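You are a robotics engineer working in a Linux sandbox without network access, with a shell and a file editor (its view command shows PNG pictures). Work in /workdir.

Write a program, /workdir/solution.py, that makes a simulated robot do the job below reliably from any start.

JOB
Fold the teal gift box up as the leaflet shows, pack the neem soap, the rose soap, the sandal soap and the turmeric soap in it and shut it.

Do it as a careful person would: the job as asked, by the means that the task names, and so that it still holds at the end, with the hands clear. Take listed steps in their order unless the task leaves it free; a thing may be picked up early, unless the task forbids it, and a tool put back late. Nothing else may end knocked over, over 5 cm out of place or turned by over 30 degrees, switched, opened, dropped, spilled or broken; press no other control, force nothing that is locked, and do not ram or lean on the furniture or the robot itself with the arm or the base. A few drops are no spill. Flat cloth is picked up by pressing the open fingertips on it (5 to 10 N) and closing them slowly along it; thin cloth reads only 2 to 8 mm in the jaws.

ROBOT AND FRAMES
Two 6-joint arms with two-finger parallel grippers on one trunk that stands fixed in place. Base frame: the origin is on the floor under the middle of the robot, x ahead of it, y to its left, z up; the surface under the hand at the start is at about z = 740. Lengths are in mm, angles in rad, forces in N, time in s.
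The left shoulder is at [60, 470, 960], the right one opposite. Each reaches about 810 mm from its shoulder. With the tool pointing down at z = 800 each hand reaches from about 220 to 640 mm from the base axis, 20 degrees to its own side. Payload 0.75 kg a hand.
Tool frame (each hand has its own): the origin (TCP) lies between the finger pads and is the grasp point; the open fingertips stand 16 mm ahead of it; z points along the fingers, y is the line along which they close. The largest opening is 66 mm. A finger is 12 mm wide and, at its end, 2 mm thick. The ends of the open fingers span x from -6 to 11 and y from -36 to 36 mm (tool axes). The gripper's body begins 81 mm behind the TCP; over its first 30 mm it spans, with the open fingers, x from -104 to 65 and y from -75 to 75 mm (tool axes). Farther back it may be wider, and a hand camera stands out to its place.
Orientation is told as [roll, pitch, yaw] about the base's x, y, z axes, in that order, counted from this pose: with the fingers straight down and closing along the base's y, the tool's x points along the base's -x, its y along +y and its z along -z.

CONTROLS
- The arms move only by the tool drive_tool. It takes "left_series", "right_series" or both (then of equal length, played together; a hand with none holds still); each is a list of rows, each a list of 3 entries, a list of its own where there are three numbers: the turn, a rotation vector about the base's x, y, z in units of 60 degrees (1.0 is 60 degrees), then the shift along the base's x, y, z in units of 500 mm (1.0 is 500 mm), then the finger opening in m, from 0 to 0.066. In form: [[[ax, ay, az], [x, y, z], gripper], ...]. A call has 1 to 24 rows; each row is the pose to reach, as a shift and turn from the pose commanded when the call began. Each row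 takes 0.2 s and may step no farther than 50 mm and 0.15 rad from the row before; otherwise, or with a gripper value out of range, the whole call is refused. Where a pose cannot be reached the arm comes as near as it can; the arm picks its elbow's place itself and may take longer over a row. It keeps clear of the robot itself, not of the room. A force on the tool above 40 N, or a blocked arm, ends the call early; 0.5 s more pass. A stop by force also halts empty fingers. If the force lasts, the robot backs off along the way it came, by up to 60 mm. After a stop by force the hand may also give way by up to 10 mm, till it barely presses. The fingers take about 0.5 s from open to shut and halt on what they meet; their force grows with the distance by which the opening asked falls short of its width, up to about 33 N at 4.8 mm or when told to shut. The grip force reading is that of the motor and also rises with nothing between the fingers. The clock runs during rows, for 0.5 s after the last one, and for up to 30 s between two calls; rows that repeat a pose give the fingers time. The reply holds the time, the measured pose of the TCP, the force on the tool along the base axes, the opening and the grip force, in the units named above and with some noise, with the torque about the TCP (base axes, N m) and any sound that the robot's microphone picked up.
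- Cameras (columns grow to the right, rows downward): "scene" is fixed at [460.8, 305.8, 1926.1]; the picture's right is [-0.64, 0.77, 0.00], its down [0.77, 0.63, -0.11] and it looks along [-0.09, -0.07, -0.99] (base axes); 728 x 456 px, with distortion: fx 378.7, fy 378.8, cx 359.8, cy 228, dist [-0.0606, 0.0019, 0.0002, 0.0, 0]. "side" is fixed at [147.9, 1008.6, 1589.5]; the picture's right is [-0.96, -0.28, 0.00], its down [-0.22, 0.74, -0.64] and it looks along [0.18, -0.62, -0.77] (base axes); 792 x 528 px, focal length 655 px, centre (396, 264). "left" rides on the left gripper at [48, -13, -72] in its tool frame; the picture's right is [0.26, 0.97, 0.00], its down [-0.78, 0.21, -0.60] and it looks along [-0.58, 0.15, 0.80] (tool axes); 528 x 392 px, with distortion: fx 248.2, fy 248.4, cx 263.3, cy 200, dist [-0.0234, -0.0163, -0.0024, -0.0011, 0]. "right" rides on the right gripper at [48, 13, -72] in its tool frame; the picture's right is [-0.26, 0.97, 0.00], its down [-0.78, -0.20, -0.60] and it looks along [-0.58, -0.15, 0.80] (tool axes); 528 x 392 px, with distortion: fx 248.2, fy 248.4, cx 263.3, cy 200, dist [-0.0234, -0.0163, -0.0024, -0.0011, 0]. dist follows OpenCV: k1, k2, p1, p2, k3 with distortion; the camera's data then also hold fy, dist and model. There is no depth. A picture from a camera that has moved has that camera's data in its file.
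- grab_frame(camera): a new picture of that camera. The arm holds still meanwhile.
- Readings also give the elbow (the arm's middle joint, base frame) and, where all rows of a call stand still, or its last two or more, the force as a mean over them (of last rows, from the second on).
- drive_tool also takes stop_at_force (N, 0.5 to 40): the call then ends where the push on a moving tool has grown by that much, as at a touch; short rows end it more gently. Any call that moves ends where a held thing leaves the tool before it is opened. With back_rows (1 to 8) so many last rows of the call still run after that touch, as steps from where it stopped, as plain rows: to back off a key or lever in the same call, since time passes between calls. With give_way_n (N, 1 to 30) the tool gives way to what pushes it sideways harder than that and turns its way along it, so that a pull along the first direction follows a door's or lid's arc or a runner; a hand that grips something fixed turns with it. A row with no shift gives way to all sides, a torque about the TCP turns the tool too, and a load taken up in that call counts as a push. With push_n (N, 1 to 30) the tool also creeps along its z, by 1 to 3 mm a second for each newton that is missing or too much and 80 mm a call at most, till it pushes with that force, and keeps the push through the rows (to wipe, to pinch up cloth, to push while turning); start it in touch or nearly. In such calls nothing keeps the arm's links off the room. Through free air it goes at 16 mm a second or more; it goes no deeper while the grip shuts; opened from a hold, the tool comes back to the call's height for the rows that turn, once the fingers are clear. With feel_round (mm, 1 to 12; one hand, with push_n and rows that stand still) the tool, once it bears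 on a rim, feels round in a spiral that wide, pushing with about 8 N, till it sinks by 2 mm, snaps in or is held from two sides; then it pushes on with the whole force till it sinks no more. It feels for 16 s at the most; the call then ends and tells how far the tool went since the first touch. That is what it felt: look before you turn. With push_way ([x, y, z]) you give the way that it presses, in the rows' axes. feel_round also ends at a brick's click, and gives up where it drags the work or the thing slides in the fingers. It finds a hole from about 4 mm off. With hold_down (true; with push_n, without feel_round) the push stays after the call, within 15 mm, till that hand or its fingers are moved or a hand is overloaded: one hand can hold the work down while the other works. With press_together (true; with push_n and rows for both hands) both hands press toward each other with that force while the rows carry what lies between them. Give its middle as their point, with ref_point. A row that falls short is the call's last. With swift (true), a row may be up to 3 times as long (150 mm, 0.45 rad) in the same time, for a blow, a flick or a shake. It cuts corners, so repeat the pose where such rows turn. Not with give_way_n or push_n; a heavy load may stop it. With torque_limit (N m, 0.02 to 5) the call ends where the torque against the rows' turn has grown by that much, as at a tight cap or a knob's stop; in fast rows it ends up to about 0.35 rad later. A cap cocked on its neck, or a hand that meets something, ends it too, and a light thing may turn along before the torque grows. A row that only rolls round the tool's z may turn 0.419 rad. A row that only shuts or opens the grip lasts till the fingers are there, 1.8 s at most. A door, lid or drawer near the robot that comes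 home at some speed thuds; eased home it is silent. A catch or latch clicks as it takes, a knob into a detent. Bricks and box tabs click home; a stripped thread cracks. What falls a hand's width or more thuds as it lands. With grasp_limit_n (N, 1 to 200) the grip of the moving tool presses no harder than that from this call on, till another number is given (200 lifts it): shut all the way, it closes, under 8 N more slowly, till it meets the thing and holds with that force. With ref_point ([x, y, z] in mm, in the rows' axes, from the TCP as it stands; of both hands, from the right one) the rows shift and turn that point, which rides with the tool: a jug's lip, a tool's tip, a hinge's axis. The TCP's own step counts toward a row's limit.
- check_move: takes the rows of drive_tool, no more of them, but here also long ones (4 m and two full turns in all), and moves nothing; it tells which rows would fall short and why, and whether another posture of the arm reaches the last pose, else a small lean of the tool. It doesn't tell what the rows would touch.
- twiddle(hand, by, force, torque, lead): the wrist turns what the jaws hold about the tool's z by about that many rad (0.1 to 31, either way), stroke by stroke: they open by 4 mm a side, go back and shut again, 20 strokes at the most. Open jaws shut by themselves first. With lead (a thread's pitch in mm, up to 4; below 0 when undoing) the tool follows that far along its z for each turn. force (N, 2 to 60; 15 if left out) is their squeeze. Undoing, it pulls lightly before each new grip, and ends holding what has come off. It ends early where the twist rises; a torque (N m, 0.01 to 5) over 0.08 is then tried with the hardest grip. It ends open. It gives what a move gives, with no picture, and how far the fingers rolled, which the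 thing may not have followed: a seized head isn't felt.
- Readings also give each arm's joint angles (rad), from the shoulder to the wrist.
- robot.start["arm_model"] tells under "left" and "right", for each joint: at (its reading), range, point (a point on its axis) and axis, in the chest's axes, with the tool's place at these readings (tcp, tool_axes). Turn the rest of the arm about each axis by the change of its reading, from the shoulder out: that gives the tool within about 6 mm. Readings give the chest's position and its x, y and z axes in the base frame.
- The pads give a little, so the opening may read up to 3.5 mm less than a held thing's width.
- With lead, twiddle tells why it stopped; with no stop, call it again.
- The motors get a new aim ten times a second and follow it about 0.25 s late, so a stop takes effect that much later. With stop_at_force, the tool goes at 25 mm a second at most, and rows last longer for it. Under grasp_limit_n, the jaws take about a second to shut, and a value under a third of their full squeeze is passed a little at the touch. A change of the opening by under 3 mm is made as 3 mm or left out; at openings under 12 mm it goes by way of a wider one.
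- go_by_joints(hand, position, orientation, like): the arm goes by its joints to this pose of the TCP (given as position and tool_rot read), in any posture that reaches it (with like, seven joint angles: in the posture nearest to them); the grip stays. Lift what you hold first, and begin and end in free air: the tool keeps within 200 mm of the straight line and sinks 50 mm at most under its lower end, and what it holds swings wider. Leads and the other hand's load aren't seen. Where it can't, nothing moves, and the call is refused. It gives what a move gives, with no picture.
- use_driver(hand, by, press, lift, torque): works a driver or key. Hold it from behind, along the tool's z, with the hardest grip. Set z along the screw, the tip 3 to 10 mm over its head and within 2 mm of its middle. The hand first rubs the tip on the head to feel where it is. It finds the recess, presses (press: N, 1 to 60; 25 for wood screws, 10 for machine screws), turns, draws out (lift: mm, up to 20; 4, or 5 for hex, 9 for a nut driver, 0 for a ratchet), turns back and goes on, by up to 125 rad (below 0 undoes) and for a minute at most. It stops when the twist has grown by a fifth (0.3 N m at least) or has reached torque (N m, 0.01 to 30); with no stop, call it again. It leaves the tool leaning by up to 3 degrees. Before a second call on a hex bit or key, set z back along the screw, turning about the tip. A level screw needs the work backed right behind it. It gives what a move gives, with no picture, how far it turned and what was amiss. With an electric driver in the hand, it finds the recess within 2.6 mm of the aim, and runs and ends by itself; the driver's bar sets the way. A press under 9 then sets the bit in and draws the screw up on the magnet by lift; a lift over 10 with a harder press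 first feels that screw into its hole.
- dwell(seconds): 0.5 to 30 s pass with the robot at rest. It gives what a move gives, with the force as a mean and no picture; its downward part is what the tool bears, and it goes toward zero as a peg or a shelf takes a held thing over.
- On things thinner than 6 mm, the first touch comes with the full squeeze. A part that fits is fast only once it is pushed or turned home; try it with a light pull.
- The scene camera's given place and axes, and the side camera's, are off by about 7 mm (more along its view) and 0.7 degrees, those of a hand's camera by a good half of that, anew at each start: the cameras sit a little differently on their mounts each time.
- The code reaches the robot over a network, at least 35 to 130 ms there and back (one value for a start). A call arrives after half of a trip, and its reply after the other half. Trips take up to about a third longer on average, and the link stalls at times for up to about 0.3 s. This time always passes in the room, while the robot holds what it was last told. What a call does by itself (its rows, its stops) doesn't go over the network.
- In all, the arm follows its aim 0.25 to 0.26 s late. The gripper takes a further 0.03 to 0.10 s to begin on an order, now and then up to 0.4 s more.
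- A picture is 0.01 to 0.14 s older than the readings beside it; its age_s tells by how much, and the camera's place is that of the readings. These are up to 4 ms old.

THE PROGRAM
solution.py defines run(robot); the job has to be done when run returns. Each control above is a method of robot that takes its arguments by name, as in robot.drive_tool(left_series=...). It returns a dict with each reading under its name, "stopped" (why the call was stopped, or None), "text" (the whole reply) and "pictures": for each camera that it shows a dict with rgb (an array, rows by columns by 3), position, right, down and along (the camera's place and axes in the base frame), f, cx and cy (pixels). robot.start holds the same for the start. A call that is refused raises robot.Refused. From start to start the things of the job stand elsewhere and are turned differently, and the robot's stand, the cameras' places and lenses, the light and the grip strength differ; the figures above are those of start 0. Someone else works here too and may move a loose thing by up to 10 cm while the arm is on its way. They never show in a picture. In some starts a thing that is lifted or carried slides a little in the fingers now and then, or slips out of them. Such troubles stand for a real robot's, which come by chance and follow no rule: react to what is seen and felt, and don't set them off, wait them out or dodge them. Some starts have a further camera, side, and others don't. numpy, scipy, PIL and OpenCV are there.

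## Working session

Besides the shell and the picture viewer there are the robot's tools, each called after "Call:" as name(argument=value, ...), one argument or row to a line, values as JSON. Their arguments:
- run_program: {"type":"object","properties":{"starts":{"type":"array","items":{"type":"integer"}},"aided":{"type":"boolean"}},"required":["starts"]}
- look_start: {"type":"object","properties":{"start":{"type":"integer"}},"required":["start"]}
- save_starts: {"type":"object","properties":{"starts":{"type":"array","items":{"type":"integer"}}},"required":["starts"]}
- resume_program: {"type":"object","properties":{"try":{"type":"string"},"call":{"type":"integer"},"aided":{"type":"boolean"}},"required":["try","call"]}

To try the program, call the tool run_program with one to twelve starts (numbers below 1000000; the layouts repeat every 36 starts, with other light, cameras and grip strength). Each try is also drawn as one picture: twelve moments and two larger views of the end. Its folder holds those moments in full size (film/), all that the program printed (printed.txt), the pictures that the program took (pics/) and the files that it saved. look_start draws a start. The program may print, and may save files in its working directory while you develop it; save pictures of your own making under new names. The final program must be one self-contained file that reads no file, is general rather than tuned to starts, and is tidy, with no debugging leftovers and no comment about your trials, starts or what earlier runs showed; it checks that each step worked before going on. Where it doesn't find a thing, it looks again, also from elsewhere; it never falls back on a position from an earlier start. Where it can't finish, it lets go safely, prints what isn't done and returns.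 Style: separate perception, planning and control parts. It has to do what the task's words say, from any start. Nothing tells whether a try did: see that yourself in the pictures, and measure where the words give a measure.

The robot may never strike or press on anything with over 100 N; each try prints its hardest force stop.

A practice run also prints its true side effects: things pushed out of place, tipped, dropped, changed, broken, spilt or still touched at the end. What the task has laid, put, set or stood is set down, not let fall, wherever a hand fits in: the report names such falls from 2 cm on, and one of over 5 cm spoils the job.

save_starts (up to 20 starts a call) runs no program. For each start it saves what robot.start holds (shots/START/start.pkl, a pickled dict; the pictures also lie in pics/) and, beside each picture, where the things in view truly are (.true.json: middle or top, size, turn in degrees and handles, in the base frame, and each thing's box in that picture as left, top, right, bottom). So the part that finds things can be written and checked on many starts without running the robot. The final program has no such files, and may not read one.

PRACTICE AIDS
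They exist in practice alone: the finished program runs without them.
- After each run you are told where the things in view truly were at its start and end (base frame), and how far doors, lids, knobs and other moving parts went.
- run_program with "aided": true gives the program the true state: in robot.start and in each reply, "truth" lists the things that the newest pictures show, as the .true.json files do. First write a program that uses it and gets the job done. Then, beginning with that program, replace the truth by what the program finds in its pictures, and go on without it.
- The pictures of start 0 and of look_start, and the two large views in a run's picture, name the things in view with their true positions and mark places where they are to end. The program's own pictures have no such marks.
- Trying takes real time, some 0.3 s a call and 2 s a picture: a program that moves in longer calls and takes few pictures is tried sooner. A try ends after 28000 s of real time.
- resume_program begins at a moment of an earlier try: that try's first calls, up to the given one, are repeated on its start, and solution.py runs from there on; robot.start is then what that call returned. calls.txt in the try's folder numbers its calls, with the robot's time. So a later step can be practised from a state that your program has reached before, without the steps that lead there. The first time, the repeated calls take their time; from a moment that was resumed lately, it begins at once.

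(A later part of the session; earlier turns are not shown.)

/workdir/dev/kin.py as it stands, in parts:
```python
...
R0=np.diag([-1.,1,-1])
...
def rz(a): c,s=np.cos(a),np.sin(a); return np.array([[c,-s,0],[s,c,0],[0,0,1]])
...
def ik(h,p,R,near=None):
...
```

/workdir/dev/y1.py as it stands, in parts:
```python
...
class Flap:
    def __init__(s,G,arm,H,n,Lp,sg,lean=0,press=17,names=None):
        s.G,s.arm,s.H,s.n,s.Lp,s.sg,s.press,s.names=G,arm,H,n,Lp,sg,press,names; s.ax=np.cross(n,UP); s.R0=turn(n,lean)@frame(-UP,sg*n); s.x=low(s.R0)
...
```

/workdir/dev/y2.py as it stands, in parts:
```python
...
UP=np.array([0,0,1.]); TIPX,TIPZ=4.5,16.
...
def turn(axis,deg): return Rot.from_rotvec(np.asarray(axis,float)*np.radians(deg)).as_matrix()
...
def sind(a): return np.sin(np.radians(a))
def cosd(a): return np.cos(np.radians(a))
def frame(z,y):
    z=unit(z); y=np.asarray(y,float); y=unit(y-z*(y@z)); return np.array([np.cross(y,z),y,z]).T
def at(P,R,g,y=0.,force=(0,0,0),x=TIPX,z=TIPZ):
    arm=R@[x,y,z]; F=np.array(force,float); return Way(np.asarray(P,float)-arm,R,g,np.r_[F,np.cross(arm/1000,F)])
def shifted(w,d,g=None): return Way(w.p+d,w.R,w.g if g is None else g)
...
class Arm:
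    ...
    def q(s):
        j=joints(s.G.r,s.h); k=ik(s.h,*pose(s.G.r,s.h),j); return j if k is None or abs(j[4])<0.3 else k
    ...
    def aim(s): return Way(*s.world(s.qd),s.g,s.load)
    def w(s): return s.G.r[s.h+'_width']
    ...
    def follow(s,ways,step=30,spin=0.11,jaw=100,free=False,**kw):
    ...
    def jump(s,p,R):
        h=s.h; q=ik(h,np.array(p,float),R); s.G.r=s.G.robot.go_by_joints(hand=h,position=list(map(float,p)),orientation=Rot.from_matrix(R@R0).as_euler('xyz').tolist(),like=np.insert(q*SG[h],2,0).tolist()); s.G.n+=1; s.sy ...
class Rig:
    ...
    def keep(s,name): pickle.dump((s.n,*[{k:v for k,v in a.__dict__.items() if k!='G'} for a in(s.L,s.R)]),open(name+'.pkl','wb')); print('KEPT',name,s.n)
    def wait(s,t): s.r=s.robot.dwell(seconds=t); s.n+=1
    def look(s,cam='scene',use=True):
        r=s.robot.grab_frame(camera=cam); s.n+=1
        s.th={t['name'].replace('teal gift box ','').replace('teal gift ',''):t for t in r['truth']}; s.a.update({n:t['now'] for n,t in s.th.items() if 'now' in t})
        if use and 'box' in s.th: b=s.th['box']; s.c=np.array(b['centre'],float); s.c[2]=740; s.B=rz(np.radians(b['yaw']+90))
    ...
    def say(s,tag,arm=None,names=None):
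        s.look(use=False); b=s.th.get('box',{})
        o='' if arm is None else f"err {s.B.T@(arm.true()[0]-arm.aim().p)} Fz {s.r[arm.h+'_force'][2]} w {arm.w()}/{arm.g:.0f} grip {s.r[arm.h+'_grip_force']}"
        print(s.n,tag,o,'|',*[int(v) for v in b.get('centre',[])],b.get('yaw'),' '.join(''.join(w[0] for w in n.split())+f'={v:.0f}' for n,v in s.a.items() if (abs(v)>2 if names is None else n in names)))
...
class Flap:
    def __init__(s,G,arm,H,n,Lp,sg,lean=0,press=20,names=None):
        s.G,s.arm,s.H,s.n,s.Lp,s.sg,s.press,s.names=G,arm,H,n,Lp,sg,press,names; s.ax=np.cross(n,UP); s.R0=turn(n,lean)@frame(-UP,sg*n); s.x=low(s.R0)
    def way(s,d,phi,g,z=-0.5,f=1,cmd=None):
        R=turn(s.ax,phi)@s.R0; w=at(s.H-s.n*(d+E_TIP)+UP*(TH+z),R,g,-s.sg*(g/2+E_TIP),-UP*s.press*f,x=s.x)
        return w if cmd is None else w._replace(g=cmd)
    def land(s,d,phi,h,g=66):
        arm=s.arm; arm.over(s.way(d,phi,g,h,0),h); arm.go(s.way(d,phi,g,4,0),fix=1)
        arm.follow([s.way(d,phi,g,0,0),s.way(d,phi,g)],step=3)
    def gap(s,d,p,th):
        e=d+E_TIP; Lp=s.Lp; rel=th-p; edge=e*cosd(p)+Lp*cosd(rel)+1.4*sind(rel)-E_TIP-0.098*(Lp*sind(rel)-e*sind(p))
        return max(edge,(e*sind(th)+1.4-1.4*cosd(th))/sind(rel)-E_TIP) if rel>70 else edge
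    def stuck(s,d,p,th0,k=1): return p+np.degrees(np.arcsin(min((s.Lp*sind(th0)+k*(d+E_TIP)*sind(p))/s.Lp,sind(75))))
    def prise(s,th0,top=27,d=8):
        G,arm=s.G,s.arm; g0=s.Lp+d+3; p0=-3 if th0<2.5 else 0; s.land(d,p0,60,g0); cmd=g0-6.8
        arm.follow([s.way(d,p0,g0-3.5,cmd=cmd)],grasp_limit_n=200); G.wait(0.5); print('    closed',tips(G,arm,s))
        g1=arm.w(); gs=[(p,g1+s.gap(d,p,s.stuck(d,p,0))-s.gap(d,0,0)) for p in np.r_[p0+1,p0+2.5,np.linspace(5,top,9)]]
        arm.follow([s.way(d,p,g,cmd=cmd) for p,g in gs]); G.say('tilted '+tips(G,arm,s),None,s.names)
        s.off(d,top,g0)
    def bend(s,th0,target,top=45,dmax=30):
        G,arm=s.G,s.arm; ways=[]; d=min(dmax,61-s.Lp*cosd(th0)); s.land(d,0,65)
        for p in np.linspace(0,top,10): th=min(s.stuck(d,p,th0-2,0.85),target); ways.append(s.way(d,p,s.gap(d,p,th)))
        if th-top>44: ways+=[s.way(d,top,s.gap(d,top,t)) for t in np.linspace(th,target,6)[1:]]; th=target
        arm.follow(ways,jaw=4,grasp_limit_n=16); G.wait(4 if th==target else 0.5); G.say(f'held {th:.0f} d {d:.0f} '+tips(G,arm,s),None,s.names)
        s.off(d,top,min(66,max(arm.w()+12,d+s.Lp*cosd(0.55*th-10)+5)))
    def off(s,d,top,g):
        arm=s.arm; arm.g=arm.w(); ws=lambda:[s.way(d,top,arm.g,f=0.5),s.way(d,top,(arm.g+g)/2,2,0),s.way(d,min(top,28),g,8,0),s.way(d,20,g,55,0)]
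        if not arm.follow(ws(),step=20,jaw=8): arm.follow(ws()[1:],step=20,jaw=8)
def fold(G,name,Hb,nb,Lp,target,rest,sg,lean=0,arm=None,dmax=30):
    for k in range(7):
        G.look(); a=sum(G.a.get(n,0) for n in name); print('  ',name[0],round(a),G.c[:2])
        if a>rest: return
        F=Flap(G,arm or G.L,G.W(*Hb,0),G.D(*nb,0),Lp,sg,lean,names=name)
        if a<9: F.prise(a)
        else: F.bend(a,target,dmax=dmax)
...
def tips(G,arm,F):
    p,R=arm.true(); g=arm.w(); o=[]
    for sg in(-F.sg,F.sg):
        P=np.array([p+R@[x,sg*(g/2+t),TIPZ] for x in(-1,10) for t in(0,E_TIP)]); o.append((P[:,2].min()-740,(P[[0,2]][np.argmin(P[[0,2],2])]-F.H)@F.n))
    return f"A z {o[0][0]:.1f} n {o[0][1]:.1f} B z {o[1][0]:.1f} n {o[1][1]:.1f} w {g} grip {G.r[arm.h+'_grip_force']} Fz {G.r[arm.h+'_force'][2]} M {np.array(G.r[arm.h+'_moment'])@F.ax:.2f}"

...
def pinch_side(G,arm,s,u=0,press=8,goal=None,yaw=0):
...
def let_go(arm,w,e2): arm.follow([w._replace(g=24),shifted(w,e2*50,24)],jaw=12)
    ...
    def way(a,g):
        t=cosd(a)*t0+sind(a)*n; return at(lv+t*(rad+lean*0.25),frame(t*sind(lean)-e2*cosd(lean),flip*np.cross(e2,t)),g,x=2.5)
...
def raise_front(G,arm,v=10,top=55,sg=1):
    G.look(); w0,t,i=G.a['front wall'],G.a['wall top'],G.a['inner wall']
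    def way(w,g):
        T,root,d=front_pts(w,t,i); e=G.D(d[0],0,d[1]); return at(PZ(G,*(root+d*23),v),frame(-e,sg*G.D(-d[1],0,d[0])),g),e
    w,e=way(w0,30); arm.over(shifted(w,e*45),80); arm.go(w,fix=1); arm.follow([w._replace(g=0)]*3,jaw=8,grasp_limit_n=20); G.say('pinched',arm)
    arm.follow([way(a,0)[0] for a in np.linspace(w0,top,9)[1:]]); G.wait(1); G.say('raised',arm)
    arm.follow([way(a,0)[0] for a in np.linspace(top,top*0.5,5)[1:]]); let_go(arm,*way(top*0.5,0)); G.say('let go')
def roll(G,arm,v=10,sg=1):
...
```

```bash
cd /workdir/dev; python3 - <<'E'
s=open('y2.py').read()
a=s.index('    def prise('); b=s.index('    def bend(')
new='''    def prise(s,th0,top=47,d=12):
        G,arm=s.G,s.arm; g0=s.Lp+d+4; p0=-3 if th0<2.5 else 0; s.land(d,p0,60,g0)
        arm.follow([s.way(d,p0,g0-4.5,cmd=20)],grasp_limit_n=11); G.wait(0.5); print('    closed',tips(G,arm,s))
        g1=arm.w(); d1=g1-s.Lp+1
        if d1<2: return s.off(d,0,g0)
        gs=[(p,g1+s.gap(d1,p,s.stuck(d1,p,0))-s.gap(d1,0,0)) for p in np.r_[p0+0.7,p0+1.7,p0+3,np.linspace(5,top,15)]]
        arm.follow([s.way(d,p,g,cmd=20) for p,g in gs]); G.wait(1); G.say('tilted '+tips(G,arm,s),None,s.names)
        s.off(d,top,g0)
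'''
s=s[:a]+new+s[b:]
a=s.index('    def off('); b=s.index('def fold(')
s=s[:a]+'''    def off(s,d,top,g):
        arm=s.arm; arm.g=arm.w(); ws=[s.way(d,top,(arm.g+g)/2,3,0),s.way(d,min(top,28),g,10,0),s.way(d,min(top,20),g,55,0)]
        if not arm.follow([arm.aim()._replace(load=np.zeros(6))]+ws,step=20,jaw=8): arm.follow(ws,step=20,jaw=8)
'''+s[b:]
s=s.replace("press=20,names=None","press=17,names=None").replace("if a<9: F.prise(a)","if a<11: F.prise(a)")
s=s.replace("        if a>rest: return\n","        if a>rest: return\n        assert k<6\n")
open('y2.py','w').write(s)
E
cat > e22.py <<'E'
def run(robot):
    G=Rig(robot)
    if hasattr(robot,'put'): G.R.jump([330,-250,930],R0); G.L.jump([300,100,900],rz(np.pi/2)@R0)
    fold(G,['inner wall','wall top'],(-118,10),(-1,0),49,140,62,1); G.say('creased'); G.keep('creased')
    h=pinch_side(G,G.R,-1,u=38); raise_front(G,G.L,v=25); G.L.follow([shifted(G.L.aim(),UP*30)]); G.L.jump([330,190,900],rz(-np.pi/2)@R0); G.look(); G.keep("raised"); roll(G,G.L,v=28,sg=-1); let_go(G.R,*h); G.say('end'); G.keep('rolled')
E
cat kin.py y2.py e22.py > ../solution.py; inner_wall=70 left_side=66 right_side=72 python3 mock.py 9 0 412 97 | cut -c1-100 | grep -v '^ ' | uniq | tail -2;  inner_wall=0 python3 mock.py 9 0 412 97 2>&1| cut -c1-100 | head -3
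```

```text
4 creased  | 412 97 741 -90.0 rs=72 ls=66 iw=70
KEPT creased 4
   inner wall 0 [412.  97.]
    closed A z -11.5 n 14.0 B z -12.1 n 34.0 w 20.0 grip 0.0 Fz -0.5 M -0.01
   inner wall 0 [412.  97.]Traceback (most recent call last):
  File "/workdir/dev/mock.py", line 35, in <module>
    import runpy,os; os.chdir('/tmp'); m=Mock(int(sys.argv[1])); runpy.run_path('/workdir/solution.py')['run'](m); print('mock ok',m.calls,'calls',round(m.t),'s')
                                                                 ~~~~~~~~~~~~~~~~~~~~~~~~~~~~~~~~~~~~~~~~~~~~~^^^
  File "/workdir/solution.py", line 253, in run
    h=pinch_side(G,G.R,-1,u=38); raise_front(G,G.L,v=25); G.L.follow([shifted(G.L.aim(),UP*30)]); G.L.jump([330,190,900],rz(-np.pi/2)@R0); G.look(); G.keep("raised"); roll(G,G.L,v=28,sg=-1); let_go(G.R,*h); G.say('end'); G.keep('rolled')
                                 ~~~~~~~~~~~^^^^^^^^^^^^
  File "/workdir/solution.py", line 235, in raise_front
    w,e=way(w0,30); arm.over(shifted(w,e*45),80); arm.go(w,fix=1); arm.follow([w._replace(g=0)]*3,jaw=8,grasp_limit_n=20); G.say('pinched',arm)
                    ~~~~~~~~^^^^^^^^^^^^^^^^^^^^
  File "/workdir/solution.py", line 120, in over
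    s.follow([top(a),top(w)],free=True,step=40,spin=0.13)
    ~~~~~~~~^^^^^^^^^^^^^^^^^^^^^^^^^^^^^^^^^^^^^^^^^^^^^
  File "/workdir/solution.py", line 99, in follow
    for q,fr,g,load in s.rows(ways,step,spin,jaw):
                       ~~~~~~^^^^^^^^^^^^^^^^^^^^
  File "/workdir/solution.py", line 90, in rows
    assert margin(qn)>0.02,(s.h,b.p,qn)
           ^^^^^^^^^^^^^^^
AssertionError: ('left', array([261.6, 126.5, 836. ]), array([-1.2,  0.3,  2. ,  0.5,  0.8, -3.1]))
```

Call:
resume_program(
  try="034_start9",
  call=216,
  aided=true,
)

```text
start 9: the program ran to its end; ended at 404 s after 89 calls; force stops 0; side effects: none; picture: runs/035_start9/film.png
truly, at the start (base frame, mm): teal gift box middle [342.0, 49.0, 741.0], turned -95.0 degrees; neem soap middle [480.0, -239.0, 754.0], turned -100.0 degrees; teal gift box inside top [344.0, 49.0, 743.0], turned -95.0 degrees; rose soap middle [399.0, -220.0, 754.0], turned -105.0 degrees; sandal soap middle [457.0, -340.0, 754.0], turned -107.0 degrees; turmeric soap middle [375.0, -321.0, 754.0], turned -101.0 degrees; teal gift box back wall middle [433.0, 41.0, 741.0], turned to 0.0 degrees (shut 90.0, open 0.0); guest soap tray middle [428.0, -280.0, 747.0], turned 167.0 degrees; teal gift box right side middle [331.0, -76.0, 741.0], turned to 0.0 degrees (shut 90.0, open 0.0); teal gift box front wall middle [252.0, 56.0, 741.0], turned to -0.0 degrees (shut 90.0, open 0.0); teal gift box right back ear middle [421.0, -84.0, 741.0], turned to 0.0 degrees (shut 90.0, open 0.0); teal gift box wall top middle [224.0, 59.0, 741.0], turned to -0.0 degrees (shut 90.0, open 0.0); teal gift box right front ear middle [239.0, -68.0, 741.0], turned to -0.0 degrees (shut 90.0,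 open 0.0); teal gift box left side middle [353.0, 174.0, 741.0], turned to -0.0 degrees (shut 90.0, open 0.0); teal gift box inner wall middle [198.0, 61.0, 741.0], turned to 0.0 degrees (shut 90.0, open 0.0); teal gift box lid middle [518.0, 34.0, 741.0], turned to 0.0 degrees (shut 90.0, open 0.0)
truly, at the end (base frame, mm): teal gift box middle [444.0, 95.0, 742.0], turned -89.0 degrees; neem soap middle [480.0, -239.0, 754.0], turned -100.0 degrees; teal gift box inside top [445.0, 95.0, 743.0], turned -89.0 degrees; rose soap middle [399.0, -220.0, 754.0], turned -105.0 degrees; sandal soap middle [457.0, -340.0, 754.0], turned -107.0 degrees; turmeric soap middle [375.0, -321.0, 754.0], turned -101.0 degrees; teal gift box right side middle [446.0, -14.0, 765.0], turned to 72.7 degrees (shut 90.0, open 0.0); teal gift box right back ear middle [512.0, 14.0, 772.0], turned to 83.2 degrees (shut 90.0, open 0.0); teal gift box inner wall middle [335.0, 92.0, 789.0], turned to 71.7 degrees (shut 90.0, open 0.0); teal gift box left front ear middle [376.0, 178.0, 776.0], turned to 86.1 degrees (shut 90.0, open 0.0); teal gift box wall top middle [331.0, 92.0, 765.0], turned to 8.7 degrees (shut 90.0, open 0.0); teal gift box front wall middle [355.0, 93.0, 752.0], turned to 26.5 degrees (shut 90.0, open 0.0); teal gift box right front ear middle [380.0, 12.0, 773.0], turned to 85.2 degrees (shut 90.0, open 0.0); teal gift box left side middle [441.0, 206.0, 763.0], turned to 65.2 degrees (shut 90.0, open 0.0); teal gift box back wall middle [534.0, 97.0, 742.0], turned to -0.0 degrees (shut 90.0, open 0.0); teal gift box left back ear middle [507.0, 184.0, 775.0], turned to 84.2 degrees (shut 90.0, open 0.0)
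truly, parts that move: teal gift box back wall turns from 90 (shut) to 0 (open) degrees: 0 at the start, -0.4 to 4.4 on the way, -0 at the end; teal gift box right side turns from 90 (shut) to 0 (open) degrees: 0 at the start, 0 to 85.4 on the way, 72.7 at the end; teal gift box front wall turns from 90 (shut) to 0 (open) degrees: -0 at the start, -2.2 to 55 on the way, 26.5 at the end; teal gift box right back ear turns from 90 (shut) to 0 (open) degrees: 0 at the start, 0 to 83.7 on the way, 83.2 at the end; teal gift box wall top turns from 90 (shut) to 0 (open) degrees: -0 at the start, -0 to 21.6 on the way, 8.7 at the end; teal gift box right front ear turns from 90 (shut) to 0 (open) degrees: -0 at the start, -0 to 85.7 on the way, 85.2 at the end; teal gift box left side turns from 90 (shut) to 0 (open) degrees: -0 at the start, -0 to 65.7 on the way, 65.2 at the end; teal gift box inner wall turns from 90 (shut) to 0 (open) degrees: 0 at the start, 0 to 131 on the way, 71.7 at the end
p 8.7 Fz 22.4 M -0.51  | 415 97 742 -89.0 wt=20 iw=32
   inner wall 18 [417.  97.]
  !! 19 stopped in row 11 (left hand): the held thing left the tool; the commanded pose is now the measured one []
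21 held 74 d 14 A z 1.5 n -9.2 B z 39.8 n 27.3 w 51.7 grip 0.0 Fz 2.0 M 0.02  | 428 96 743 -90.0 wt=2 iw=16
   inner wall 21 [431. 101.]
30 held 78 d 15 A z 1.8 n -11.5 B z 38.3 n 24.1 w 49.8 grip 0.1 Fz 20.1 M -0.53  | 430 101 742 -89.0 wt=20 iw=52
   inner wall 32 [434. 101.]
39 held 140 d 19 A z 1.7 n -18.4 B z 12.5 n -9.2 w 12.9 grip 0.0 Fz 26.9 M 0.04  | 434 101 742 -89.0 wt=16 iw=128
   inner wall 81 [439. 101.]
42 creased  | 439 101 742 -88.0 lfe=86 wt=9 iw=73 rfe=85 ls=65 rs=72 lbe=84 rbe=83
KEPT creased 42
54 pinched err [ 1.9 -2.  -0.3] Fz 3.2 w 2.3/0 grip 20.9 | 439 96 742 -88.0 lfe=86 wt=9 iw=73 rfe=85 ls=65 rs=73 lbe=84 rbe=83
57 raised err [-1.9 -3.8 -0.8] Fz 2.7 w 1.9/0 grip 20.4 | 450 94 753 -91.0 lfe=86 wt=13 fw=27 iw=95 rfe=85 ls=65 rs=78 lbe=84 rbe=83 bw=3
60 let go  | 441 94 743 -88.0 lfe=86 wt=9 fw=10 iw=73 rfe=85 ls=65 rs=73 lbe=84 rbe=83
KEPT raised 63
68 behind err [ 0.  -1.  -1.8] Fz 4.0 w 66.1/66 grip 0.0 | 440 94 742 -87.0 lfe=86 wt=9 fw=10 iw=73 rfe=85 ls=65 rs=73 lbe=84 rbe=83
70 wall up err [-4.7 -0.1 -3.5] Fz 2.8 w 66.1/66 grip 0.1 | 468 90 757 -97.0 lfe=86 wt=9 fw=35 iw=73 rfe=85 ls=65 rs=82 lbe=84 rbe=83 bw=3
73 over err [-0.9 -2.2 -4.8] Fz 3.6 w 43.7/42 grip 1.8 | 464 92 758 -96.0 lfe=86 wt=7 fw=38 iw=65 rfe=85 ls=65 rs=82 lbe=84 rbe=83 bw=3
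76 level err [-2.8 -1.6 -2.5] Fz 2.6 w 38.8/38 grip 1.6 | 465 93 758 -97.0 lfe=86 wt=8 fw=44 iw=62 rfe=85 ls=65 rs=82 lbe=84 rbe=83 bw=3
78 down err [-2.3 -1.  -1.4] Fz 2.3 w 33.8/34 grip 1.9 | 463 93 748 -96.0 lfe=86 wt=8 fw=52 iw=62 rfe=85 ls=65 rs=76 lbe=84 rbe=83
HANDS left [384.9 114.6 780.9] 21
80 more err [-3.4 -2.6  1. ] Fz 8.5 w 29.3/28 grip 3.2 | 462 92 742 -95.0 lfe=86 wt=8 fw=54 iw=62 rfe=85 ls=65 rs=74 lbe=84 rbe=83
HANDS left [380.  114.4 772.9] 22
82 shut err [-2.7 -3.4  4.3] Fz 15.5 w 20.1/18 grip 12.9 | 467 89 742 -96.0 lfe=86 wt=10 fw=47 iw=59 rfe=85 ls=65 rs=74 lbe=84 rbe=83
84 click err [ 3.8 -4.5 11.3] Fz 19.0 w 16.0/0 grip 25.7 | 467 89 742 -96.0 lfe=86 wt=14 fw=51 iw=46 rfe=85 ls=65 rs=74 lbe=84 rbe=83
HANDS left [378.3 114.3 768.9] 22
HANDS left [379.4 114.4 768.9] 21
87 rolled  | 460 95 766 -97.0 lfe=86 wt=7 fw=55 iw=54 rfe=85 ls=65 rs=85 lbe=84 rbe=83 bw=4 rlw=3
89 end  | 444 95 742 -89.0 lfe=86 wt=9 fw=26 iw=72 rfe=85 ls=65 rs=73 lbe=84 rbe=83 rlw=3
KEPT rolled 89
```

```bash
cd /workdir/dev
cat > /tmp/t.py <<'E'
exec(open('/workdir/dev/kin.py').read()); exec(open('/workdir/dev/y2.py').read())
for x in(345,372):
  for lean in(-15,0,15,25):
    o=[]
    for tilt in(0,10,20,36):
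        R=turn([-1,0,0],lean)@frame([sind(tilt),0,-cosd(tilt)],[-1,0,0]); w=at([x,155,780],R,66,33); q=ik('left',w.p,w.R); o.append(f'{tilt}: q4 {q[3]:.2f} q5 {q[4]:.2f} q6 {q[5]:.2f}')
    print(x,lean,R[:,2].round(2).tolist(),*o,sep=' | ')
E
python3 /tmp/t.py
```

```text
345 | -15 | [0.59, 0.21, -0.78] | 0: q4 0.18 q5 1.19 q6 -2.51 | 10: q4 0.34 q5 1.06 q6 -2.66 | 20: q4 0.54 q5 0.96 q6 -2.85 | 36: q4 0.92 q5 0.89 q6 3.04
345 | 0 | [0.59, 0.0, -0.81] | 0: q4 0.00 q5 0.90 q6 -2.34 | 10: q4 0.19 q5 0.74 q6 -2.54 | 20: q4 0.48 q5 0.62 q6 -2.85 | 36: q4 1.09 q5 0.61 q6 2.77
345 | 15 | [0.59, -0.21, -0.78] | 0: q4 -0.34 q5 0.66 q6 -1.99 | 10: q4 -0.17 q5 0.44 q6 -2.19 | 20: q4 0.31 q5 0.27 q6 -2.71 | 36: q4 1.62 q5 0.37 q6 2.16
345 | 25 | [0.59, -0.34, -0.73] | 0: q4 -0.70 q5 0.57 q6 -1.61 | 10: q4 -0.75 q5 0.33 q6 -1.59 | 20: q4 -0.96 q5 0.08 q6 -1.45 | 36: q4 2.34 q5 0.34 q6 1.40
372 | -15 | [0.59, 0.21, -0.78] | 0: q4 0.19 q5 1.23 q6 -2.47 | 10: q4 0.34 q5 1.09 q6 -2.60 | 20: q4 0.53 q5 0.97 q6 -2.78 | 36: q4 0.93 q5 0.87 q6 3.10
372 | 0 | [0.59, 0.0, -0.81] | 0: q4 0.00 q5 0.94 q6 -2.30 | 10: q4 0.18 q5 0.77 q6 -2.48 | 20: q4 0.45 q5 0.64 q6 -2.77 | 36: q4 1.07 q5 0.59 q6 2.85
372 | 15 | [0.59, -0.21, -0.78] | 0: q4 -0.32 q5 0.71 q6 -1.97 | 10: q4 -0.18 q5 0.49 q6 -2.14 | 20: q4 0.20 q5 0.29 q6 -2.56 | 36: q4 1.59 q5 0.33 q6 2.25
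372 | 25 | [0.59, -0.34, -0.73] | 0: q4 -0.66 q5 0.62 q6 -1.63 | 10: q4 -0.70 q5 0.38 q6 -1.62 | 20: q4 -0.80 q5 0.13 q6 -1.56 | 36: q4 2.39 q5 0.30 q6 1.41
```

```bash
cd /workdir; ls; ls dev; wc -l dev/*.py
```

```text
camlib.py
dev
mont.py
pics
runs
shots
solution.py
start0
cal.pkl
cal3.pkl
calfit.py
calfit2.py
calfit3.py
carve.py
e10.py
e11.py
e12.py
e13.py
e14.py
e15.py
e16.py
e17.py
e18.py
e19.py
e2.py
e20.py
e21.py
e22.py
e3.py
e4.py
e5.py
e6.py
e7.py
e8.py
e9.py
fitk.py
fitk2.py
fitk3.py
fitplay.py
flatfit.py
flex.py
hull.npy
kin.py
lay.py
meas.py
mock.py
mosaic.npy
tops.py
x0.py
x1.py
y0.py
y1.py
y2.py
   35 dev/calfit.py
   31 dev/calfit2.py
   43 dev/calfit3.py
   29 dev/carve.py
   22 dev/e10.py
   15 dev/e11.py
   13 dev/e12.py
    6 dev/e13.py
   19 dev/e14.py
    4 dev/e15.py
   14 dev/e16.py
    4 dev/e17.py
   14 dev/e18.py
    8 dev/e19.py
   41 dev/e2.py
    5 dev/e20.py
    6 dev/e21.py
    5 dev/e22.py
   19 dev/e3.py
   25 dev/e4.py
   12 dev/e5.py
   18 dev/e6.py
   25 dev/e7.py
   19 dev/e8.py
   24 dev/e9.py
   23 dev/fitk.py
   15 dev/fitk2.py
   10 dev/fitk3.py
   36 dev/fitplay.py
   66 dev/flatfit.py
   10 dev/flex.py
   35 dev/kin.py
   13 dev/lay.py
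   22 dev/meas.py
   35 dev/mock.py
    9 dev/tops.py
   65 dev/x0.py
   41 dev/x1.py
  127 dev/y0.py
  151 dev/y1.py
  213 dev/y2.py
 1327 total
```

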